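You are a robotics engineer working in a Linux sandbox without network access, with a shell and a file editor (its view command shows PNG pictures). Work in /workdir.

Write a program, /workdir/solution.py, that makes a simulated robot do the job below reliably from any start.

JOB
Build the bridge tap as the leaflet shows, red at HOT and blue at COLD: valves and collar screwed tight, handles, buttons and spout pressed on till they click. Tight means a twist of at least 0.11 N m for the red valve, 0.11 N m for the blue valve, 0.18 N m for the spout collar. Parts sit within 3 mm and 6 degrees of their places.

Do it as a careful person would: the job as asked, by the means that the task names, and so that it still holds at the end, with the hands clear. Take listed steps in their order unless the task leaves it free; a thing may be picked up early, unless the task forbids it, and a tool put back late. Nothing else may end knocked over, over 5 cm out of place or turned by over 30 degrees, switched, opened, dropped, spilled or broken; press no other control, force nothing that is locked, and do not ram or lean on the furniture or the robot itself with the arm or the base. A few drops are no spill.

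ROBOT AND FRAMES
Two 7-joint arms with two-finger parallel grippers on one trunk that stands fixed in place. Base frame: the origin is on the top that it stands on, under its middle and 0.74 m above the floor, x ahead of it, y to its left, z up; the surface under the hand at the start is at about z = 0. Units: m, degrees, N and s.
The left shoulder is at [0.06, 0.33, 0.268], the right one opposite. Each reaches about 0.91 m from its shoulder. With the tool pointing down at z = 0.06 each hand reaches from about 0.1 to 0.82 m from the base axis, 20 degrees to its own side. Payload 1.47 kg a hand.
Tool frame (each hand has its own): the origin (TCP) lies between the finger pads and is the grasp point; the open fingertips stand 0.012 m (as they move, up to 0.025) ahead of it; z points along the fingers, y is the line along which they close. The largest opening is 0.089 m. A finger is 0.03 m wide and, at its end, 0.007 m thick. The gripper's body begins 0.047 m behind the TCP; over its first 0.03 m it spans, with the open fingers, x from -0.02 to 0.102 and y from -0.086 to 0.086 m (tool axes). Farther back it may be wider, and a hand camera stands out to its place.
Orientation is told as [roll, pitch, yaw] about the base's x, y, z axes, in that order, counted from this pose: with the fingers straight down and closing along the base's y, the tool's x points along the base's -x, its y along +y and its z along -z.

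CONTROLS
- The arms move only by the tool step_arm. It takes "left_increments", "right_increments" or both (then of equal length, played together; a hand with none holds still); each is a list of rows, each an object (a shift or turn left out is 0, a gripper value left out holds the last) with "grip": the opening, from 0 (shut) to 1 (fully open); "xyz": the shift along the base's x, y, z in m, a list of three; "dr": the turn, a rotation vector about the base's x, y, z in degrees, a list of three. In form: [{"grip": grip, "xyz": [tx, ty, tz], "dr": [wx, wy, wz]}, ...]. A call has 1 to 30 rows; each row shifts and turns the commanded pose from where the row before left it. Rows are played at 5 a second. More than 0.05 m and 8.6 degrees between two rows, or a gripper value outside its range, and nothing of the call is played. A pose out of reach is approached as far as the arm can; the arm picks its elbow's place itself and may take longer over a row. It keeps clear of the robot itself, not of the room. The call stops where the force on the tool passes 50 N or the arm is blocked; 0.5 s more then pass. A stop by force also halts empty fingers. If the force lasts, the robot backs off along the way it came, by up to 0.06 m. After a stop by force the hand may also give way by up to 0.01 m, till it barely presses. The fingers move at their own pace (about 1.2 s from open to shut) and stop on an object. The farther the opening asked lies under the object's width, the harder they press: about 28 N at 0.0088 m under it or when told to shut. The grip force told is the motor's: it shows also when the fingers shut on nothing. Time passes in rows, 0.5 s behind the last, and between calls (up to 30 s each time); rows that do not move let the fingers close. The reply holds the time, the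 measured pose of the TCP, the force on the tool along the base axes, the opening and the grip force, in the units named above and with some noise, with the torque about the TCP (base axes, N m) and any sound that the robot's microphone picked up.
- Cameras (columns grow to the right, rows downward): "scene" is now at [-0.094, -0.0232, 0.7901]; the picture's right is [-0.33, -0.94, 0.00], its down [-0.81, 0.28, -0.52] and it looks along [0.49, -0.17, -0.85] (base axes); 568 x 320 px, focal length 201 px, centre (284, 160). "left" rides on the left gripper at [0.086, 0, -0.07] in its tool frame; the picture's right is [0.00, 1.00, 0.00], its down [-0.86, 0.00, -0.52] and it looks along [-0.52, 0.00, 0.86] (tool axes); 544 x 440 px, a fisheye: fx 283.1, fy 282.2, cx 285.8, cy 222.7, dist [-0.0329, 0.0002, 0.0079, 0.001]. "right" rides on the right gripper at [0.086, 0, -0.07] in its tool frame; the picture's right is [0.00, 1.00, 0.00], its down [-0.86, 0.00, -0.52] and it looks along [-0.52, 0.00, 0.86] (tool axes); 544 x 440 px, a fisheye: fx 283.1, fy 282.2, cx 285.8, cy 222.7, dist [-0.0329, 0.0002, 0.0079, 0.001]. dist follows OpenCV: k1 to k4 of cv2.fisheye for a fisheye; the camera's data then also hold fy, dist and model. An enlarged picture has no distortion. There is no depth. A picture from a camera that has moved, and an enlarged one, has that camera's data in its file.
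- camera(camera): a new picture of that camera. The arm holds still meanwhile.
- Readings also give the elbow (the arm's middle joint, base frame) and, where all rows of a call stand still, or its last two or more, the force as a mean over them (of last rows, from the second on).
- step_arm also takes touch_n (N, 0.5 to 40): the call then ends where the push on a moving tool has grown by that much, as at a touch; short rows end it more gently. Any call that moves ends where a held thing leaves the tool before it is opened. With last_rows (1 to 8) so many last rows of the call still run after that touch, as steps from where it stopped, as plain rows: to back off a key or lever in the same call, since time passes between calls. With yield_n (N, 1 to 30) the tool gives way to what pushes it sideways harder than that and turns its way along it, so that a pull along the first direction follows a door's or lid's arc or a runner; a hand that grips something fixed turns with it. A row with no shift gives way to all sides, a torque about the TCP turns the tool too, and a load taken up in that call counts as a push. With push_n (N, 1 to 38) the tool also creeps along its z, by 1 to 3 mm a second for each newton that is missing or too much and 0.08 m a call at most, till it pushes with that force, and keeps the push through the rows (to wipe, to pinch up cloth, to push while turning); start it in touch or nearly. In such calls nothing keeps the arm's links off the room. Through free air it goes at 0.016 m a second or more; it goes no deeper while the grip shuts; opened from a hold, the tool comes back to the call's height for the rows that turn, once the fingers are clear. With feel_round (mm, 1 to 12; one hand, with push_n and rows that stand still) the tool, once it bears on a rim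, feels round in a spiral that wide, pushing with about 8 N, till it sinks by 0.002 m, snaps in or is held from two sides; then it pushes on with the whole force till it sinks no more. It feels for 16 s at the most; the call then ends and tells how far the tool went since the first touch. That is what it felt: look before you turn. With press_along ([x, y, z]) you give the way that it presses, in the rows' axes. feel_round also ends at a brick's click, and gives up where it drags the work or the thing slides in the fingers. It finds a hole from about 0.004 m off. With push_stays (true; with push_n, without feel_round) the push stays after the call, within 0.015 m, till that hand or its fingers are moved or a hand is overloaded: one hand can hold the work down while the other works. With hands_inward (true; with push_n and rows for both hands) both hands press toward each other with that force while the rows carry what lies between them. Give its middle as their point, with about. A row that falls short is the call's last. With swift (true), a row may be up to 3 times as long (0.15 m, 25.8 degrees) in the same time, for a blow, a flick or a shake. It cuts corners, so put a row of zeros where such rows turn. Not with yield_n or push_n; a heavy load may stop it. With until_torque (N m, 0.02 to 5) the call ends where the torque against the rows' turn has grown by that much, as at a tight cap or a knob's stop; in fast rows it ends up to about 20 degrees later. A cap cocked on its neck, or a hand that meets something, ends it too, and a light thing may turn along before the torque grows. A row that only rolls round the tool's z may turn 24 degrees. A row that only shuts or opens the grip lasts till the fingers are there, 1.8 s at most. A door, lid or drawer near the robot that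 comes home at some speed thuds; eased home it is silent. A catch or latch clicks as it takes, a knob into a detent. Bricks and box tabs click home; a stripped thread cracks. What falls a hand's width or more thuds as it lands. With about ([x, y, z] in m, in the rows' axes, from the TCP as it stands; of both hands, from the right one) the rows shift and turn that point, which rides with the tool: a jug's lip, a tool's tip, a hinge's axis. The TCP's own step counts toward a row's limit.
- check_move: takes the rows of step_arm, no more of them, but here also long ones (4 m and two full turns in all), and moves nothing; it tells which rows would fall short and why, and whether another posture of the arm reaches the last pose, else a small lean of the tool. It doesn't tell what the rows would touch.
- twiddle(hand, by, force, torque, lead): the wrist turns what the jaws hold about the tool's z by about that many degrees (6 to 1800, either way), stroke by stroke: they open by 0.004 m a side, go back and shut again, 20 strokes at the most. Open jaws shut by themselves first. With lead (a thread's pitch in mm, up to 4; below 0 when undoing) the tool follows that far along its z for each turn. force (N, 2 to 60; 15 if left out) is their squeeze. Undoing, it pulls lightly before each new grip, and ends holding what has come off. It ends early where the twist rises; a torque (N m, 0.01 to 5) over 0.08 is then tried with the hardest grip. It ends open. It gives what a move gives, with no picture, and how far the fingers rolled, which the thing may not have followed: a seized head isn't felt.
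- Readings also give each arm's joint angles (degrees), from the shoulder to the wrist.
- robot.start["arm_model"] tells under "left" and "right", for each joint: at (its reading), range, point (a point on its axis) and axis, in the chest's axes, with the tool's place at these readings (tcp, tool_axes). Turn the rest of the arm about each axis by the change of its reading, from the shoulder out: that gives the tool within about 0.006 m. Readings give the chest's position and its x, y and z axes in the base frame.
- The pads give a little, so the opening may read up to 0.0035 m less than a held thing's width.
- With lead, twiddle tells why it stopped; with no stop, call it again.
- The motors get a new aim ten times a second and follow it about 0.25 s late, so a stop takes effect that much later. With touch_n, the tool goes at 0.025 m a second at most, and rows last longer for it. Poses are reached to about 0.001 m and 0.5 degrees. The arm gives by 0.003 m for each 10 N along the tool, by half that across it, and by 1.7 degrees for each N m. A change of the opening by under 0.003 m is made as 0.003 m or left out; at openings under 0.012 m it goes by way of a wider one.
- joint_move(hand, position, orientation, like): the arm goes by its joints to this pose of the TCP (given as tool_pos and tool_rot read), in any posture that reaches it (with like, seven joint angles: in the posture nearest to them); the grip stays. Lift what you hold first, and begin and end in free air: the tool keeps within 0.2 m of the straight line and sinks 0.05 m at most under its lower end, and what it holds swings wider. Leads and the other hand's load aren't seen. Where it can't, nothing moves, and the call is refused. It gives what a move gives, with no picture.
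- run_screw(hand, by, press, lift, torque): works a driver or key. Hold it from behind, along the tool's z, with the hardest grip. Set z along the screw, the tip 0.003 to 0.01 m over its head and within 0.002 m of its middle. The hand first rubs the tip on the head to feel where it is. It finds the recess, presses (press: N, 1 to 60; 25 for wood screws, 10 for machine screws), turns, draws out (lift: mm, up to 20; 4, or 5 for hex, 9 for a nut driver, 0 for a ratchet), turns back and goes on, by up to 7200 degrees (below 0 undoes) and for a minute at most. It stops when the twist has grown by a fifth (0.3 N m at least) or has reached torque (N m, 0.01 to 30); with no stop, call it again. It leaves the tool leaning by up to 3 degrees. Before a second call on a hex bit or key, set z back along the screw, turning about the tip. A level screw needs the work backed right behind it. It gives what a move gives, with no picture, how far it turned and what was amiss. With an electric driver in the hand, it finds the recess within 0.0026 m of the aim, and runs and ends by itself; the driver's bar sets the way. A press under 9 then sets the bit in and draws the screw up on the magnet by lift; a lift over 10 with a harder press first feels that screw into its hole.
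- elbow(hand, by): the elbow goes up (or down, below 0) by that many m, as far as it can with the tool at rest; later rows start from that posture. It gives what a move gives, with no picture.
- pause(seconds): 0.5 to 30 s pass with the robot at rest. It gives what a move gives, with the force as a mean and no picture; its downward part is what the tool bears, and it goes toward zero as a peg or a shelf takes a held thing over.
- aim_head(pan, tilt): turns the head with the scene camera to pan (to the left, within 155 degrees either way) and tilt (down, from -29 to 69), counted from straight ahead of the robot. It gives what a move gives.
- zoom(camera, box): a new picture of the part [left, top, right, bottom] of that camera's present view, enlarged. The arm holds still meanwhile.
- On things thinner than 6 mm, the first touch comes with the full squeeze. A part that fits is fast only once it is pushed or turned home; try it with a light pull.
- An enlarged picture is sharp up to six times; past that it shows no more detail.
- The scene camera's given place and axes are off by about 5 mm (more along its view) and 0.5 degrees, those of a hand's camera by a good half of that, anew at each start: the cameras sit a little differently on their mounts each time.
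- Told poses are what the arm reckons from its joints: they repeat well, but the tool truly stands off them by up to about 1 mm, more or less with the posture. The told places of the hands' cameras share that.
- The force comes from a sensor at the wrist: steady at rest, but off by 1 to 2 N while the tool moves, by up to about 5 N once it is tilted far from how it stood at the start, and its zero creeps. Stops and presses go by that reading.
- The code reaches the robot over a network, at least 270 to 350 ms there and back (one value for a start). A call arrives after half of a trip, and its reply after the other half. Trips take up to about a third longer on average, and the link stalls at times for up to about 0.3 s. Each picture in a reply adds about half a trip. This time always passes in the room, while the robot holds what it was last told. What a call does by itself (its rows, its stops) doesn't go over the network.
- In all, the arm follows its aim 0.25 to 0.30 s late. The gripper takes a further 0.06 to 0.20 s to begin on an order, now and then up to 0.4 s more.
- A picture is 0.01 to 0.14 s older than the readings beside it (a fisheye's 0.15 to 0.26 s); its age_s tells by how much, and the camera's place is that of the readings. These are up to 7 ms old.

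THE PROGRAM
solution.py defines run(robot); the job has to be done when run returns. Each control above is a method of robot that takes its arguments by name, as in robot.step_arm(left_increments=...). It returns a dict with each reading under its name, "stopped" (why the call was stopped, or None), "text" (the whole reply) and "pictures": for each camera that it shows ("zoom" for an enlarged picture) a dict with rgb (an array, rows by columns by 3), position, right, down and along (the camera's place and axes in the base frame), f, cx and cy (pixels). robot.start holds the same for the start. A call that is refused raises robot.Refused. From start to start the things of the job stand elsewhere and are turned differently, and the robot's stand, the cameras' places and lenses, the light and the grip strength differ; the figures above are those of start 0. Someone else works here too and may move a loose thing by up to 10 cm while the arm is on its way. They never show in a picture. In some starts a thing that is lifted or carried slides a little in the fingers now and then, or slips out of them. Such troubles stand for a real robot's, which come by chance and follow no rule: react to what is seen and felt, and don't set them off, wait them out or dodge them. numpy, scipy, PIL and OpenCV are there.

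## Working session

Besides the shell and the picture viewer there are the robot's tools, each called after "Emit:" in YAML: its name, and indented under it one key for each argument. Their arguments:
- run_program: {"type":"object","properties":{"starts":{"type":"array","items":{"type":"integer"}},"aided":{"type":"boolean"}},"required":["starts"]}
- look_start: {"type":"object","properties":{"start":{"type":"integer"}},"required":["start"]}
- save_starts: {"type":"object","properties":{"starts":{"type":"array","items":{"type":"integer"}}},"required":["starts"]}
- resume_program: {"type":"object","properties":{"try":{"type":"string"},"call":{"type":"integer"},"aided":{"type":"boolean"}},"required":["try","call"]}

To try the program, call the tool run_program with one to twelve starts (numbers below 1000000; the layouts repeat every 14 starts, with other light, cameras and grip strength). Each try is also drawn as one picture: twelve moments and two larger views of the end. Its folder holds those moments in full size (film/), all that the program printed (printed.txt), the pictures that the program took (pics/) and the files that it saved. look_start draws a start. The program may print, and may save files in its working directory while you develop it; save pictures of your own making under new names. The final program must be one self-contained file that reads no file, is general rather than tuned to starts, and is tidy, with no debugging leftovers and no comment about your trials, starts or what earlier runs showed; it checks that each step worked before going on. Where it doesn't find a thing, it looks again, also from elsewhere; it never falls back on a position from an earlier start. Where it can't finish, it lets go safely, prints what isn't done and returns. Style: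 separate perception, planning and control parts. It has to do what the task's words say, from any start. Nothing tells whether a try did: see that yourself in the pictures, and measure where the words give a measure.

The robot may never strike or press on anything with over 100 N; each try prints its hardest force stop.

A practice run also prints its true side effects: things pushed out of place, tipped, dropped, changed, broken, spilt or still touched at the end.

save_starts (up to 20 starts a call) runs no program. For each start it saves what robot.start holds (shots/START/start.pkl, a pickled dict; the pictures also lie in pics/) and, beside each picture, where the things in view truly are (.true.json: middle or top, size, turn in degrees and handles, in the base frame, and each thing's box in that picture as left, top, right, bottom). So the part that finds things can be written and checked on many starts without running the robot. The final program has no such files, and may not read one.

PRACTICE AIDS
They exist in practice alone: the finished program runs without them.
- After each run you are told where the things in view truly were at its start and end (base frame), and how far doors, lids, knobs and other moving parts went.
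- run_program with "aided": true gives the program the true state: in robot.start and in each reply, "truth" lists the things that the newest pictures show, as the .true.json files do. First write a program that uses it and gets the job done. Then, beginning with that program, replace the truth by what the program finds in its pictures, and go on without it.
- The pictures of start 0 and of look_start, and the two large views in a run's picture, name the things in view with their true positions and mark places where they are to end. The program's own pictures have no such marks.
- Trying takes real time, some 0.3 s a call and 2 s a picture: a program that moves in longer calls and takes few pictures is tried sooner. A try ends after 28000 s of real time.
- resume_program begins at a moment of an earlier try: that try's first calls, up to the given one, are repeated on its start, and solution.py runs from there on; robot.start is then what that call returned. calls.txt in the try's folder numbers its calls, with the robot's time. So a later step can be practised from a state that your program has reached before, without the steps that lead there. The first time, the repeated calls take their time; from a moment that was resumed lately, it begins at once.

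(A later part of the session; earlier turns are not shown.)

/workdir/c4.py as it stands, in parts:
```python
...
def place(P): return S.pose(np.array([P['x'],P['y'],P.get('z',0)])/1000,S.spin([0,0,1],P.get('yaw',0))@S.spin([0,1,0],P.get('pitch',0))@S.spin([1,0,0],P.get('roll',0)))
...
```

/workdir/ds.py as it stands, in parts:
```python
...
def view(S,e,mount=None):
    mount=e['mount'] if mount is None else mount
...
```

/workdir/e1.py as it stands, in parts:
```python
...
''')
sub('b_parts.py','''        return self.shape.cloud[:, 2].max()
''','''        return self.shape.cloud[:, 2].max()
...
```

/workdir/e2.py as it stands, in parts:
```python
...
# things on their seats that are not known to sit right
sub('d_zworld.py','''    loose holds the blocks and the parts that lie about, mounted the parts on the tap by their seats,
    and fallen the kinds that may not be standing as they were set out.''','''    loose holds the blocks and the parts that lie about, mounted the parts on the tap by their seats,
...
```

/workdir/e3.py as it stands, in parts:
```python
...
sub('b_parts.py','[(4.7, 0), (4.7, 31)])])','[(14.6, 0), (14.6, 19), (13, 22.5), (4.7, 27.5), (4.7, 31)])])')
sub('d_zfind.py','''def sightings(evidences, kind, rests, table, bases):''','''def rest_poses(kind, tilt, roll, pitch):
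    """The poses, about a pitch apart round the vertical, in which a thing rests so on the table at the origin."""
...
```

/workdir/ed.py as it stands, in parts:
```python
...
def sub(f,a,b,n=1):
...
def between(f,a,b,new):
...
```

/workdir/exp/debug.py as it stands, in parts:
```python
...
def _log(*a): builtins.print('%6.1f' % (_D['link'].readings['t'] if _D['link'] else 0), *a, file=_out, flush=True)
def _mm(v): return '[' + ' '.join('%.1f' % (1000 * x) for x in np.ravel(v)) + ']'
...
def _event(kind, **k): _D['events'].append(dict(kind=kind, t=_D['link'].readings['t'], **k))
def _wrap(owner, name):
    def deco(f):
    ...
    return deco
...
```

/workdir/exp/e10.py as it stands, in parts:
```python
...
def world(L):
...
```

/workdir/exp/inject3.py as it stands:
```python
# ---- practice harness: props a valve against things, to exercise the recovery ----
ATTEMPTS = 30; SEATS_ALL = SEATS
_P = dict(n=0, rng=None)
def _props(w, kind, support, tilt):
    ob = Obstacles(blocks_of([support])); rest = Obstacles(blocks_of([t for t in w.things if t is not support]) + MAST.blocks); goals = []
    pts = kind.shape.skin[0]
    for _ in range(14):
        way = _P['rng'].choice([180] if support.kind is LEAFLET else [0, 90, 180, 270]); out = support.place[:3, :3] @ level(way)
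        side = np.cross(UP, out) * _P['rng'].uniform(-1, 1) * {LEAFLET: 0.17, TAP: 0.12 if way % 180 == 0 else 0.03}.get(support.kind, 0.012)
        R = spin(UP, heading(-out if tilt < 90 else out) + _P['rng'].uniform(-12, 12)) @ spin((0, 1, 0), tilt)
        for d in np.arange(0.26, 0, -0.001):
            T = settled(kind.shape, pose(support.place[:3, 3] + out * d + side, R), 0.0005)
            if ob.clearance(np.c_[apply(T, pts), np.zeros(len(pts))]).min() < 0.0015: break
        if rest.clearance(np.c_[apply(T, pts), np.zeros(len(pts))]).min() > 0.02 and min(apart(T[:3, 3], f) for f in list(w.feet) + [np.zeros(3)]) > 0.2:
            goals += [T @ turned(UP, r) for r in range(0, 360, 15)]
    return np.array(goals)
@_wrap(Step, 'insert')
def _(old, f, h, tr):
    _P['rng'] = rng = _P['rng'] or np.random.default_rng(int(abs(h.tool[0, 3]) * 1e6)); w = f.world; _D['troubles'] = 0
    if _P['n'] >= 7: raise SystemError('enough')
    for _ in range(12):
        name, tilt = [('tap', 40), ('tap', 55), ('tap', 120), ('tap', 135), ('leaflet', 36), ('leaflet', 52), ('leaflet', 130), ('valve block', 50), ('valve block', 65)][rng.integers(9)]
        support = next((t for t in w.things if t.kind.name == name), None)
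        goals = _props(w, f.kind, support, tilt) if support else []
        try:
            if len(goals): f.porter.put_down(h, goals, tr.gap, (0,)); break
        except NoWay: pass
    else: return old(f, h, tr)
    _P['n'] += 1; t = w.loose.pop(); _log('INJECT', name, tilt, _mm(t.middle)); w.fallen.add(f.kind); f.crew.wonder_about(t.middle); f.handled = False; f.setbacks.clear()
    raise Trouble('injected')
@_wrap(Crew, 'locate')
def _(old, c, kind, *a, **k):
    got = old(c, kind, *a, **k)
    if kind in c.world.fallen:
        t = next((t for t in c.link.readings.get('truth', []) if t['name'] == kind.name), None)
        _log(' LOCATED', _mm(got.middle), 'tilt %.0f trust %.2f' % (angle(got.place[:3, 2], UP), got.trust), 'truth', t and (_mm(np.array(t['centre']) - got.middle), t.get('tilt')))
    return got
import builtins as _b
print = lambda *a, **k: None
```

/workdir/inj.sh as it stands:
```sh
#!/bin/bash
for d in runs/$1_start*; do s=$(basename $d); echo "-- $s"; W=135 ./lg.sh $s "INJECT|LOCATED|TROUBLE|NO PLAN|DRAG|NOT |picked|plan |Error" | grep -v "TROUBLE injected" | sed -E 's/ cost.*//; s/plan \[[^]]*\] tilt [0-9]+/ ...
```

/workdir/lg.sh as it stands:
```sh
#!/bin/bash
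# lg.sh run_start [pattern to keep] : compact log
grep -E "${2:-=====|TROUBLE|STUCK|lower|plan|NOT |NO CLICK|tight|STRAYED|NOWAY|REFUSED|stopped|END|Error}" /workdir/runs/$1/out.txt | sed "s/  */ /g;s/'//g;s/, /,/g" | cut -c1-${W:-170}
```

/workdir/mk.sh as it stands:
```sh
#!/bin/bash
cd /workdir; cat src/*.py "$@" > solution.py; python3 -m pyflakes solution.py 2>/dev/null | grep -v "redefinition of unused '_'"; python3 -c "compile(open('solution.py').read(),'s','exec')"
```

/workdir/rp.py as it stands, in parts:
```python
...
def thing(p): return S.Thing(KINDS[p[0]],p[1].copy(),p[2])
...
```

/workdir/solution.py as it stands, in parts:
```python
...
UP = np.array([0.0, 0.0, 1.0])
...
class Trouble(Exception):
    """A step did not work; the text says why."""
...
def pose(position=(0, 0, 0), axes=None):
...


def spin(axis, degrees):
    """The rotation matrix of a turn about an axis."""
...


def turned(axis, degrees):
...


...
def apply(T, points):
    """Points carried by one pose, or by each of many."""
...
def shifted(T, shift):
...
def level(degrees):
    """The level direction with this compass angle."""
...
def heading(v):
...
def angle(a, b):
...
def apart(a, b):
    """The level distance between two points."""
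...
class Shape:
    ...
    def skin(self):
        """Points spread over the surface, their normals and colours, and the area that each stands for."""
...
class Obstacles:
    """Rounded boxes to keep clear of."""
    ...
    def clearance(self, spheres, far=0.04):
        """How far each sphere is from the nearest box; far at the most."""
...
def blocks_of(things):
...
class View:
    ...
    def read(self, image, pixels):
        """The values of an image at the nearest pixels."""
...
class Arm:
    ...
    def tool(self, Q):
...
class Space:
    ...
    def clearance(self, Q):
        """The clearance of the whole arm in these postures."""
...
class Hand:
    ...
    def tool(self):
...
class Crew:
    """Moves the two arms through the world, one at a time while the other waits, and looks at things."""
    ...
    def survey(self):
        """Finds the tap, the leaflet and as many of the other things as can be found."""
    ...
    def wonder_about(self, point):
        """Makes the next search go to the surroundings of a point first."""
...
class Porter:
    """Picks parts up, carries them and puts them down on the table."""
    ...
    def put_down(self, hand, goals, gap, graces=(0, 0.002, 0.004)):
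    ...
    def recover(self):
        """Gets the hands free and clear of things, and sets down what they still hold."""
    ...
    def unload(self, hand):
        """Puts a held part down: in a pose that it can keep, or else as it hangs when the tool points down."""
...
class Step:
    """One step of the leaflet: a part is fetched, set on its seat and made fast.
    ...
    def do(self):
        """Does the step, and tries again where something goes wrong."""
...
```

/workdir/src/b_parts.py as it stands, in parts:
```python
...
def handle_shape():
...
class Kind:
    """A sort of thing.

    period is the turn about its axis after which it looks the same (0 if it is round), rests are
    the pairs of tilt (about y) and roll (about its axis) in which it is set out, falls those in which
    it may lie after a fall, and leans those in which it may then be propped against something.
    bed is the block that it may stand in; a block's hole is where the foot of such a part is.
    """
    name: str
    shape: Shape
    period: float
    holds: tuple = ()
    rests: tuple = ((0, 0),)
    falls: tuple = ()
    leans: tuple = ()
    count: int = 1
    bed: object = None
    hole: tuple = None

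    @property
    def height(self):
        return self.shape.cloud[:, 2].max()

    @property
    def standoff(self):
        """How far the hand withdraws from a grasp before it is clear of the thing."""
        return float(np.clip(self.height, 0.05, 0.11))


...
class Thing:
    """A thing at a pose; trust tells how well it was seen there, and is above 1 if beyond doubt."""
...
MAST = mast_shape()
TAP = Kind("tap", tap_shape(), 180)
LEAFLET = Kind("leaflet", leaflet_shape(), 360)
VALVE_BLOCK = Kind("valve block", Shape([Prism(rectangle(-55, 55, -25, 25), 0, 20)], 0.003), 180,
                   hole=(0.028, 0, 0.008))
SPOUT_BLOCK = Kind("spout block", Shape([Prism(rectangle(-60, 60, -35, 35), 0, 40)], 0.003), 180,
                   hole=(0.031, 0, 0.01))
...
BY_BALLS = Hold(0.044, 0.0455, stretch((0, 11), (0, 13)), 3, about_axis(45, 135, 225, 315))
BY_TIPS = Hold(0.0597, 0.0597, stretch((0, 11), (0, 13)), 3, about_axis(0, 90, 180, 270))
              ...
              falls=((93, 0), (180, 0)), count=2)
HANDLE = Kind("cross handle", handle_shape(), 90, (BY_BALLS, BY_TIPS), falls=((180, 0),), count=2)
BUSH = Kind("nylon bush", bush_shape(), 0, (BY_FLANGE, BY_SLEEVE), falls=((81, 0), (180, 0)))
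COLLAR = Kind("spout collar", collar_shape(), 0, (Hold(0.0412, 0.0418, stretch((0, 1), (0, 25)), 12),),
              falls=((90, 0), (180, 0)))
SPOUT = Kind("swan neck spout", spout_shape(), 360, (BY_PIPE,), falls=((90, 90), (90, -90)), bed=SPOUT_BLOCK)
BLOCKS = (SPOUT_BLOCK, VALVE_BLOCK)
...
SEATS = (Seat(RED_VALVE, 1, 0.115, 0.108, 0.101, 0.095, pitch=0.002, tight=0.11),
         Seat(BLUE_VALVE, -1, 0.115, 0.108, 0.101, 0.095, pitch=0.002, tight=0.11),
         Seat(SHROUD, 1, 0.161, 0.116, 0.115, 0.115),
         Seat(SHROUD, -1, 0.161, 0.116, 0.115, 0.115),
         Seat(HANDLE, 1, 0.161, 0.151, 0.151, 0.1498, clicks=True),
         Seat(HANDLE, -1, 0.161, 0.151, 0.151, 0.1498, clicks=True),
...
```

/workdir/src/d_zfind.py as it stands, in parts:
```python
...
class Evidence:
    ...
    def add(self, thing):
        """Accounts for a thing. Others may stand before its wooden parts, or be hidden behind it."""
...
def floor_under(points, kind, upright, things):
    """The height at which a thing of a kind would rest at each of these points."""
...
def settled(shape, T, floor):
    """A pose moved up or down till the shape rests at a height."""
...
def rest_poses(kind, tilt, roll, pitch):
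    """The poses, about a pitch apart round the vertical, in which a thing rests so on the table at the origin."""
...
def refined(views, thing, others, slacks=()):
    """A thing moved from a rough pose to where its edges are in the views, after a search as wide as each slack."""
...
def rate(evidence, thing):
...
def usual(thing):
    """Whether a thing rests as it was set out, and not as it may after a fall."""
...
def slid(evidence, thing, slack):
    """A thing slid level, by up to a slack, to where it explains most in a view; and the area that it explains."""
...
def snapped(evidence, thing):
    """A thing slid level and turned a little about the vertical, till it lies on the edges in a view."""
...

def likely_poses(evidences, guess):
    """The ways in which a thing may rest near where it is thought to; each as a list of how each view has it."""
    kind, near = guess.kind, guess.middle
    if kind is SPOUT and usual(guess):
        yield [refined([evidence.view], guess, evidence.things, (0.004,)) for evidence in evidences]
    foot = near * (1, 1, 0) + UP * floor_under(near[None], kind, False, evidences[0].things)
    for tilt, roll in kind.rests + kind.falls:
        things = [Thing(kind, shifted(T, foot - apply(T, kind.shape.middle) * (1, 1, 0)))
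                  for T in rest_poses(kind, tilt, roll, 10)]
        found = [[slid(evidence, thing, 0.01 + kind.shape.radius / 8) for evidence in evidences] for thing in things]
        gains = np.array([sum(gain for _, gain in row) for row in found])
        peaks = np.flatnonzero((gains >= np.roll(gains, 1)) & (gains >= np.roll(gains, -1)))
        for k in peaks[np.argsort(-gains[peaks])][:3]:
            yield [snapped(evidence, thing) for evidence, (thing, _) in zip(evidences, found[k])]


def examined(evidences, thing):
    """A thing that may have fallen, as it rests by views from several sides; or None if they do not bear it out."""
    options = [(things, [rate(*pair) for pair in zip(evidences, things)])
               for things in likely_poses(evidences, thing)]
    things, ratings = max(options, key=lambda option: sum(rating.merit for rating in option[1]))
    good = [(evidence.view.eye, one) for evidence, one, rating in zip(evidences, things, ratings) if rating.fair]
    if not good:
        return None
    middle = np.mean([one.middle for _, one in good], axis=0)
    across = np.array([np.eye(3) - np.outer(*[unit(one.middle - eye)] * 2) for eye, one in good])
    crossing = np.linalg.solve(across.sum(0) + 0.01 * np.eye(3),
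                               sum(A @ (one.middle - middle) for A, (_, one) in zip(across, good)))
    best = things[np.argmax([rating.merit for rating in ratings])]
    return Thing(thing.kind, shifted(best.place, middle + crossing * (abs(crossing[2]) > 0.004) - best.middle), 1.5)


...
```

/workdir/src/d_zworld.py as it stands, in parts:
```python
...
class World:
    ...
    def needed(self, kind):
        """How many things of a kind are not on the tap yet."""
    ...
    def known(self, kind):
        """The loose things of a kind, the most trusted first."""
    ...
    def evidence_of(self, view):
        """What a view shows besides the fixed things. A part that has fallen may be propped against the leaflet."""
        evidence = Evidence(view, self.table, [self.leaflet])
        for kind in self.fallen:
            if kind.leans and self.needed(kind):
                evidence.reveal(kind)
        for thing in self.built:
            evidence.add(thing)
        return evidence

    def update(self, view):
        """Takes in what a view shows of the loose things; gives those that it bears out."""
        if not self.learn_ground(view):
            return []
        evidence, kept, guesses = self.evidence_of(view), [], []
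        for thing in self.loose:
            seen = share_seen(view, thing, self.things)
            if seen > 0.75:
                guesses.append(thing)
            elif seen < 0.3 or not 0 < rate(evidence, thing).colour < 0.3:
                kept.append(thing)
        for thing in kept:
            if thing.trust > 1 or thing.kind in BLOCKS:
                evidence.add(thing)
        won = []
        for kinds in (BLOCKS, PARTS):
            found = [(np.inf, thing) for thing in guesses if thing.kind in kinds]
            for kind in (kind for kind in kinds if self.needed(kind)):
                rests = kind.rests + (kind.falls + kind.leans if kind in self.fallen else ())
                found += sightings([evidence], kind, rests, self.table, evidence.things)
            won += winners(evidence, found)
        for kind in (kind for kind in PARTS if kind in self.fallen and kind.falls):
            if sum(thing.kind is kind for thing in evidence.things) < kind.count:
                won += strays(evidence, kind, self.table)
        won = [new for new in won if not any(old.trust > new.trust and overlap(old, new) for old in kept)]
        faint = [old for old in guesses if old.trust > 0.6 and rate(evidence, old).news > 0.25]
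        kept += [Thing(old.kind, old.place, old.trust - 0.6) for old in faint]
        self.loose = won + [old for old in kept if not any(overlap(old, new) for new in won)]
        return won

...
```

```bash
cd /workdir && cp solution_plain_045.py solution.py && python - <<'E'
from ed import *
sub('b_parts.py','''    falls: tuple = ()
    leans: tuple = ()
''','''    falls: tuple = ()
    leans: tuple = ((25, 0), (45, 0), (65, 0), (115, 0), (135, 0), (155, 0))
''')
sub('b_parts.py','''HANDLE = Kind("cross handle", handle_shape(), 90, (BY_BALLS, BY_TIPS), falls=((180, 0),), count=2)''',
'''HANDLE = Kind("cross handle", handle_shape(), 90, (BY_BALLS, BY_TIPS), falls=((180, 0),),
              leans=tuple(itertools.product((28, 50, 130, 152), (0, 45))), count=2)''')
sub('b_parts.py','''falls=((90, 90), (90, -90)), bed=SPOUT_BLOCK)''','''falls=((90, 90), (90, -90)), leans=(),
             bed=SPOUT_BLOCK)''')
sub('d_zworld.py','(kind.falls + kind.leans if kind in self.fallen else ())','((kind.falls or kind.leans) if kind in self.fallen else ())')
sub('d_zworld.py','''A part that has fallen may be propped''','''A valve that has fallen may be propped''')
sub('d_zworld.py','if kind.leans and self.needed(kind):','if kind.bed is VALVE_BLOCK and self.needed(kind):')
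between('d_zfind.py','def likely_poses','    good = [(evidence.view.eye','''def likely_poses(evidences, guess, rests):
    """The ways in which a thing may rest so near where it is thought to; each as a list of how each view has it."""
    kind, near = guess.kind, guess.middle
    if kind is SPOUT and usual(guess):
        yield [refined([evidence.view], guess, evidence.things, (0.004,)) for evidence in evidences]
    foot = near * (1, 1, 0) + UP * floor_under(near[None], kind, False, evidences[0].things)
    for tilt, roll in rests:
        things = [Thing(kind, shifted(T, foot - apply(T, kind.shape.middle) * (1, 1, 0)))
                  for T in rest_poses(kind, tilt, roll, 10)]
        found = [[slid(evidence, thing, 0.01 + kind.shape.radius / 8) for evidence in evidences] for thing in things]
        gains = np.array([sum(gain for _, gain in row) for row in found])
        peaks = np.flatnonzero((gains >= np.roll(gains, 1)) & (gains >= np.roll(gains, -1)))
        for k in peaks[np.argsort(-gains[peaks])][:3]:
            yield [snapped(evidence, thing) for evidence, (thing, _) in zip(evidences, found[k])]


def best_pose(evidences, guess, rests):
    """Of the likely poses the one that the views bear out best: its merit, how each view has it, and their ratings."""
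    options = [(things, [rate(*pair) for pair in zip(evidences, things)])
               for things in likely_poses(evidences, guess, rests)]
    return max(((sum(rating.merit for rating in ratings), things, ratings) for things, ratings in options),
               key=lambda option: option[0])


def examined(evidences, thing):
    """A thing that may have fallen, as it rests by views from several sides; or None if they do not bear it out."""
    kind = thing.kind
    merit, things, ratings = best_pose(evidences, thing, kind.rests + kind.falls)
    if kind.leans and (len(evidences) > 1 or not ratings[0].good):
        propped_up = best_pose(evidences, thing, kind.leans)
        if propped_up[0] > 1.2 * merit:
            _, things, ratings = propped_up
''')
s=open('exp/inject3.py').read()
head=s[:s.index("def _props")].replace("ATTEMPTS = 30; SEATS_ALL = SEATS","ATTEMPTS = 40")
body='''def _props(w, kind, support, tilt):
    ob = Obstacles(blocks_of([support])); rest = Obstacles(blocks_of([t for t in w.things if t is not support]) + MAST.blocks); goals = []
    pts = kind.shape.skin[0]; rng = _P['rng']; roll = rng.choice([45, 45, 30, 0]); sign = 1 if kind is HANDLE else -1
    for _ in range(14):
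        way = rng.choice([180] if support.kind is LEAFLET else [0, 90, 180, 270]); out = support.place[:3, :3] @ level(way)
        side = np.cross(UP, out) * rng.uniform(-1, 1) * {LEAFLET: 0.17, TAP: 0.12 if way % 180 == 0 else 0.03}.get(support.kind, 0.012)
        lean = sign * out * (1 if tilt < 90 else -1) * (1 if kind is HANDLE or abs(tilt - 90) > 45 else -1)
        R = spin(UP, heading(lean) + rng.uniform(-8, 8)) @ spin((0, 1, 0), tilt) @ spin(UP, roll)
        for d in np.arange(0.26, 0, -0.001):
            T = settled(kind.shape, pose(support.place[:3, 3] + out * d + side, R), 0.0005)
            if ob.clearance(np.c_[apply(T, pts), np.zeros(len(pts))]).min() < 0.0015: break
        if rest.clearance(np.c_[apply(T, pts), np.zeros(len(pts))]).min() > 0.02 and min(apart(T[:3, 3], f) for f in list(w.feet) + [np.zeros(3)]) > 0.2:
            goals += [T @ turned(UP, r) for r in range(0, 360, kind.period or 30)]
    return np.array(goals)
@_wrap(Step, 'insert')
def _(old, f, h, tr):
    _P['rng'] = rng = _P['rng'] or np.random.default_rng(int(abs(h.tool[0, 3]) * 1e6)); w = f.world; _D['troubles'] = 0
    if _P['n'] >= ROUNDS: f.porter.unload(h); raise KeyboardInterrupt
    for _ in range(14):
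        options = [('tap', 38), ('tap', 55), ('tap', 140), ('tap', 122), ('leaflet', 50), ('leaflet', 132), ('valve block', 30)] if f.kind is HANDLE else [(n, t) for n in ('tap', 'leaflet') for t in (44, 50, 136)]
        name, tilt = options[rng.integers(len(options))]
        support = next((t for t in w.things if t.kind.name == name), None)
        goals = _props(w, f.kind, support, tilt) if support else []
        try:
            if len(goals): f.porter.put_down(h, goals, tr.gap, (0, 0.002)); break
        except NoWay: pass
    else: f.porter.unload(h); name = 'nothing'
    _P['n'] += 1; t = w.loose.pop(); _log('INJECT', name, tilt, _mm(t.middle)); w.fallen.add(f.kind); f.crew.wonder_about(t.middle); f.handled = False; f.setbacks.clear()
    raise Trouble('injected')
def _mine(t): return 'other' not in _P or t.kind is not _P['kind'] or apart(t.middle, _P['other']) > 0.03
@_wrap(World, 'known')
def _(old, w, kind): return [t for t in old(w, kind) if _mine(t)]
@_wrap(World, 'update')
def _(old, w, view): return [t for t in old(w, view) if _mine(t)]
@_wrap(Porter, 'pick')
def _(old, f, h, thing, tr):
    both = f.world.known(thing.kind)
    if 'other' not in _P and thing.kind.count == 2 and len(both) > 1: _P['kind'], _P['other'] = thing.kind, max(both, key=lambda t: apart(t.middle, thing.middle)).middle
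    return old(f, h, thing, tr)
def _true(kind, near):
    return min((t for t in _D['link'].readings.get('truth', []) if t['name'] == kind.name), key=lambda t: apart(t['centre'], near), default=None)
@_wrap(Crew, 'verify')
def _(old, c, thing):
    got = old(c, thing); t = _true(thing.kind, thing.middle)
    if thing.kind in c.world.fallen:
        _log(' LOCATED', got and 'tilt %.0f' % angle(got.place[:3, 2], UP), 'truth', t and (_mm(np.array(t['centre']) - (got or thing).middle), t.get('tilt')))
        _event('truth', view=None, truth=t)
    return got
@_wrap(Porter, 'recover')
def _(old, f):
    if _D.get('troubles', 0) >= 2 and 'injected' not in str(__import__('sys').exc_info()[1]): _log('TROUBLE GIVE UP'); raise KeyboardInterrupt
    return old(f)
def _run(robot):
    crew = Crew(robot); crew.survey()
    for index in KINDS_TO_PROP:
        _P['n'] = 0; _P.pop('other', None); _D['troubles'] = 0
        try: Step(Porter(crew), SEATS[index]).do()
        except (KeyboardInterrupt, Trouble): _D['troubles'] = 0; Porter(crew).recover()
print = lambda *a, **k: None
'''
open('exp/inject4.py','w').write(head+body)
E
sed -i 's/s\/the cross handle \/\//s\/the cross handle \/\/; s\/LOCATED\/L\//' inj.sh
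echo "KINDS_TO_PROP, ROUNDS = (4,), 5" > exp/r.py; ./mk.sh exp/debug.py exp/inject4.py exp/r.py; awk 'length>120' src/*.py
```

```text
(no output)
```

Emit:
run_program:
  starts: [1,3,5]
  aided: true

```text
start 1: the program ran to its end; ended at 1010 s after 480 calls; force stops 0; side effects: none; picture: runs/052_start1/film.png
truly, at the start (base frame, m): valve shroud middle [0.108, -0.185, 0.016], turned 39.0 degrees; valve shroud middle [0.371, -0.097, 0.016], turned 42.0 degrees; nylon bush middle [0.535, -0.325, 0.013], turned 41.0 degrees; red valve middle [0.113, 0.092, 0.012], turned -107.0 degrees; cross handle middle [0.226, 0.371, 0.011], turned -83.0 degrees; red index button middle [0.299, 0.042, 0.008], turned -1.0 degrees; blue valve middle [0.115, 0.192, 0.012], turned -179.0 degrees; cross handle middle [0.379, 0.111, 0.011], turned 74.0 degrees; blue index button middle [0.291, 0.095, 0.008], turned -177.0 degrees; spout collar middle [0.305, -0.199, 0.013], turned 147.0 degrees; swan neck spout middle [0.219, -0.471, 0.092], turned -35.0 degrees; leaflet middle [0.573, 0.011, 0.133], turned -81.0 degrees; spout block middle [0.231, -0.453, 0.02], turned -35.0 degrees; valve block middle [0.2, 0.2, 0.01], turned -90.0 degrees
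truly, at the end (base frame, m): valve shroud middle [0.108, -0.185, 0.016], turned 39.0 degrees; valve shroud middle [0.371, -0.097, 0.016], turned 42.0 degrees; nylon bush middle [0.535, -0.325, 0.013], turned 41.0 degrees; red valve middle [0.113, 0.092, 0.012], turned -107.0 degrees; cross handle middle [0.226, 0.371, 0.011], turned -83.0 degrees; red index button middle [0.299, 0.042, 0.008], turned -1.0 degrees; blue valve middle [0.115, 0.192, 0.012], turned -179.0 degrees; cross handle middle [0.396, 0.015, 0.011], turned -90.0 degrees; blue index button middle [0.291, 0.095, 0.008], turned -177.0 degrees; spout collar middle [0.305, -0.199, 0.013], turned 147.0 degrees; swan neck spout middle [0.219, -0.471, 0.092], turned -35.0 degrees; leaflet middle [0.575, 0.012, 0.133], turned -81.0 degrees; valve block middle [0.197, 0.201, 0.01], turned -90.0 degrees

start 3: the program ran to its end; ended at 667 s after 327 calls; force stops 0; side effects: none; picture: runs/052_start3/film.png
truly, at the start (base frame, m): valve shroud middle [0.39, -0.142, 0.016], turned -138.0 degrees; valve shroud middle [0.599, -0.341, 0.016], turned 57.0 degrees; nylon bush middle [0.421, -0.445, 0.013], turned -55.0 degrees; red valve middle [0.223, -0.179, 0.012], turned 111.0 degrees; cross handle middle [0.028, -0.208, 0.011], turned 84.0 degrees; red index button middle [0.314, -0.072, 0.008], turned -61.0 degrees; blue valve middle [0.141, -0.056, 0.012], turned 37.0 degrees; cross handle middle [0.171, 0.032, 0.011], turned 55.0 degrees; blue index button middle [0.213, -0.066, 0.008], turned 149.0 degrees; spout collar middle [0.52, -0.412, 0.013], turned -120.0 degrees; swan neck spout middle [0.618, -0.562, 0.092], turned 23.0 degrees; leaflet middle [0.575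, -0.031, 0.133], turned -28.0 degrees; valve block middle [0.133, -0.108, 0.01], turned -32.0 degrees
truly, at the end (base frame, m): valve shroud middle [0.39, -0.142, 0.016], turned -138.0 degrees; valve shroud middle [0.599, -0.341, 0.016], turned 57.0 degrees; nylon bush middle [0.421, -0.445, 0.013], turned -55.0 degrees; red valve middle [0.223, -0.179, 0.012], turned 111.0 degrees; cross handle middle [0.473, -0.213, 0.011], turned 90.0 degrees; red index button middle [0.314, -0.072, 0.008], turned -61.0 degrees; blue valve middle [0.141, -0.056, 0.012], turned 37.0 degrees; cross handle middle [0.171, 0.032, 0.011], turned 55.0 degrees; blue index button middle [0.213, -0.066, 0.008], turned 149.0 degrees; spout collar middle [0.52, -0.412, 0.013], turned -120.0 degrees; swan neck spout middle [0.618, -0.562, 0.092], turned 23.0 degrees; leaflet middle [0.575, -0.031, 0.133], turned -29.0 degrees; valve block middle [0.133, -0.108, 0.01], turned -32.0 degrees; spout block middle [0.609, -0.542, 0.02], turned 23.0 degrees

start 5: the program ran to its end; ended at 879 s after 429 calls; force stops 0; side effects: none; picture: runs/052_start5/film.png
truly, at the start (base frame, m): valve shroud middle [0.006, -0.539, 0.016], turned -163.0 degrees; valve shroud middle [0.056, -0.176, 0.016], turned 7.0 degrees; nylon bush middle [0.389, -0.366, 0.013], turned 46.0 degrees; red valve middle [0.212, 0.037, 0.041], turned -95.0 degrees; cross handle middle [0.095, 0.207, 0.011], turned 19.0 degrees; red index button middle [0.28, 0.078, 0.008], turned -87.0 degrees; blue valve middle [0.127, 0.092, 0.012], turned 116.0 degrees; cross handle middle [0.457, 0.145, 0.011], turned 69.0 degrees; blue index button middle [0.406, 0.072, 0.008], turned -68.0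 degrees; spout collar middle [0.292, -0.344, 0.013], turned -136.0 degrees; swan neck spout middle [0.262, -0.579, 0.092], turned -21.0 degrees; spout block middle [0.27, -0.558, 0.02], turned -21.0 degrees; leaflet middle [0.548, -0.243, 0.133], turned -93.0 degrees; valve block middle [0.214, 0.065, 0.01], turned -95.0 degrees
truly, at the end (base frame, m): valve shroud middle [0.006, -0.539, 0.016], turned -163.0 degrees; valve shroud middle [0.056, -0.176, 0.016], turned 7.0 degrees; nylon bush middle [0.389, -0.366, 0.013], turned 46.0 degrees; red valve middle [0.212, 0.036, 0.041], turned -95.0 degrees; cross handle middle [0.315, 0.175, 0.011], turned -180.0 degrees; red index button middle [0.28, 0.078, 0.008], turned -87.0 degrees; blue valve middle [0.127, 0.092, 0.012], turned 116.0 degrees; cross handle middle [0.457, 0.145, 0.011], turned 69.0 degrees; blue index button middle [0.406, 0.072, 0.008], turned -68.0 degrees; spout collar middle [0.292, -0.344, 0.013], turned -136.0 degrees; swan neck spout middle [0.262, -0.579, 0.092], turned -21.0 degrees; valve block middle [0.214, 0.064, 0.01], turned -95.0 degrees
```

```bash
cd /workdir; ls runs | tail -3; ./inj.sh 052 | cut -c1-700
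```

```text
052_start1
052_start3
052_start5
-- 052_start1
plan right direct;picked 0.0441 27.4;
INJ tap 38 [301.4 -73.5 20.0];L tilt 28 truth ([0.7 0.1 -0.4],32);plan right direct;picked 0.0456 28.1;
INJ tap 55 [295.0 -67.0 19.9];L tilt 50 truth ([2.0 -0.2 0.9],53);plan right RELAY>50;TROUBLE the right arm was stopped: stopped in row 1 (right hand): the held thing left the tool; the commanded pose is now the me;L tilt 50 truth ([1.7 -0.3 0.9],52);plan left direct;picked 0.0443 27.0;
INJ leaflet 50 [476.4 -29.7 18.7];L tilt 50 truth ([-0.4 1.2 -0.1],50);plan left direct;picked 0.0441 0.0;TROUBLE slipped out of the fingers;L tilt 28 truth ([-0.4 0.4 -0.4],22);plan left direct;picked 0.0443 27.3;
INJ tap 38 [300.6 -39.0 15.6];L tilt 28 truth ([-1.0 0.1 -0.4],34);plan left direct;picked 0.0456 27.9;
INJ valve block 30 [247.0 205.7 14.1];L tilt 28 truth ([-0.2 0.5 -0.4],28);plan left direct;TROUBLE slipped out of the fingers;L tilt 28 truth ([-0.8 1.4 0.6],32);plan right RELAY>28;picked 0.0199 28.0;L tilt 0 truth ([1.7 -0.7 -0.0],0);plan right direct;picked 0.0441 27.1;TROUBLE [_run,do,bring] call 478;
-- 052_start3
plan left direct;picked 0.0444 26.6;
INJ leaflet 50 [393.7 -48.2 20.7];L tilt 50 truth ([-0.8 0.9 0.9],55);plan left direct;picked 0.0444 27.5;
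INJ tap 38 [389.1 -247.4 17.9];L tilt 28 truth ([-0.2 0.1 -0.4],33);plan left direct;picked 0.0455 27.3;
INJ tap 38 [394.6 -252.3 15.5];L tilt 28 truth ([-0.3 0.7 -0.4],34);plan left direct;picked 0.0444 26.4;
INJ leaflet 50 [399.2 -52.1 18.6];L tilt 50 truth ([-1.0 0.8 -0.1],49);plan left direct;picked 0.0444 26.8;
INJ tap 38 [324.6 -181.5 15.6];L tilt 28 truth ([0.4 0.0 -0.4],35);plan left direct;picked 0.0444 26.9;TROUBLE [_run,do,bring] call 325;
-- 052_start5
plan left direct;picked 0.044 26.3;
INJ valve block 30 [229.8 140.3 13.8];L tilt 28 truth ([-0.4 -0.1 -0.4],28);plan right direct;picked 0.0456 27.5;
INJ tap 38 [301.7 -134.3 15.2];L tilt 28 truth ([0.7 -0.1 -0.4],34);plan right direct;picked 0.0444 27.4;
INJ leaflet 50 [450.2 -160.0 19.2];L tilt 50 truth ([0.7 0.2 0.9],51);plan left direct;picked 0.0452 1.1;TROUBLE slipped out of the fingers;L tilt 180 truth None;plan right RELAY>75;picked 0.0588 27.9;L tilt 0 truth ([0.9 0.4 -0.0],0);plan right direct;picked 0.044 27.5;
INJ tap 38 [300.2 -152.6 15.9];L tilt 28 truth ([0.9 0.3 -0.4],34);plan right direct;picked 0.0452 27.2;
INJ valve block 30 [216.3 138.7 14.5];L tilt 28 truth ([1.6 0.0 -0.4],28);plan right direct;picked 0.0456 27.1;TROUBLE [_run,do,bring] call 427;
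```

```bash
cd /workdir && ls && ls src && cat mk.sh && ls runs 2>/dev/null | tail -20; wc -l src/*
```

```text
P_cam.pkl
P_tool.pkl
c1.py
c2.py
c3.py
c4.py
c5.py
calib.py
carve.py
carve2.py
crop.py
ctx.sh
dev.py
ds.py
e1.py
e2.py
e3.py
e4.py
e5.py
e6.py
ed.py
exp
fix.pkl
held.py
inj.sh
jm.pkl
jm.py
lay.py
lg.sh
m.png
m1.png
m2.png
mk.sh
mock.py
mont.py
mounts.pkl
mv.sh
o1.txt
o2.txt
o3.txt
o4.txt
ov.py
p.out
p.prof
p1.py
p2.py
p3.py
p4.py
pics
r1.pkl
r2.pkl
rp.py
runs
seg.sh
shots
solution.py
solution_plain_045.py
src
src_ctx10
src_ctx11
src_ctx12
src_ctx13
src_ctx14
src_ctx14b
src_ctx3
src_ctx5
src_ctx6
src_ctx7
src_ctx8
start0
t1.py
t10.py
t11.py
t12.py
t13.py
t14.py
t2.py
t20.py
t21.py
t22.py
t23.py
t24.py
t25.py
t26.py
t27.py
t28.py
t29.py
t3.py
t30.py
t31.py
t32.py
t33.py
t34.py
t35.py
t36.py
t37.py
t38.py
t39.py
t4.py
t40.py
t41.py
t42.py
t43.py
t44.py
t45.py
t46.py
t47.py
t48.py
t49.py
t5.py
t50.py
t51.py
t52.py
t53.py
t54.py
t6.py
t60.py
t61.py
t62.py
t63.py
t64.py
t65.py
t66.out
t66.py
t67.py
t68.py
t69.py
t7.py
t70.py
t71.py
t72.py
t73.py
t8.py
t9.py
a_head.py
b_parts.py
b_room.py
c_vision.py
d_table.py
d_zfind.py
d_zworld.py
e_arm.py
f_plan.py
g_grasp.py
g_look.py
h_control.py
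i_crew.py
j_job.py
#!/bin/bash
cd /workdir; cat src/*.py "$@" > solution.py; python3 -m pyflakes solution.py 2>/dev/null | grep -v "redefinition of unused '_'"; python3 -c "compile(open('solution.py').read(),'s','exec')"
046_start121
046_start122
046_start123
046_start124
046_start125
046_start126
046_start127
046_start128
048_start128
049_start128
050_start1
050_start2
050_start3
050_start5
051_start1
051_start2
051_start3
052_start1
052_start3
052_start5
   290 src/a_head.py
   249 src/b_parts.py
    51 src/b_room.py
   276 src/c_vision.py
    50 src/d_table.py
   352 src/d_zfind.py
   267 src/d_zworld.py
   204 src/e_arm.py
   142 src/f_plan.py
   241 src/g_grasp.py
    55 src/g_look.py
   242 src/h_control.py
   191 src/i_crew.py
   500 src/j_job.py
  3110 total
```

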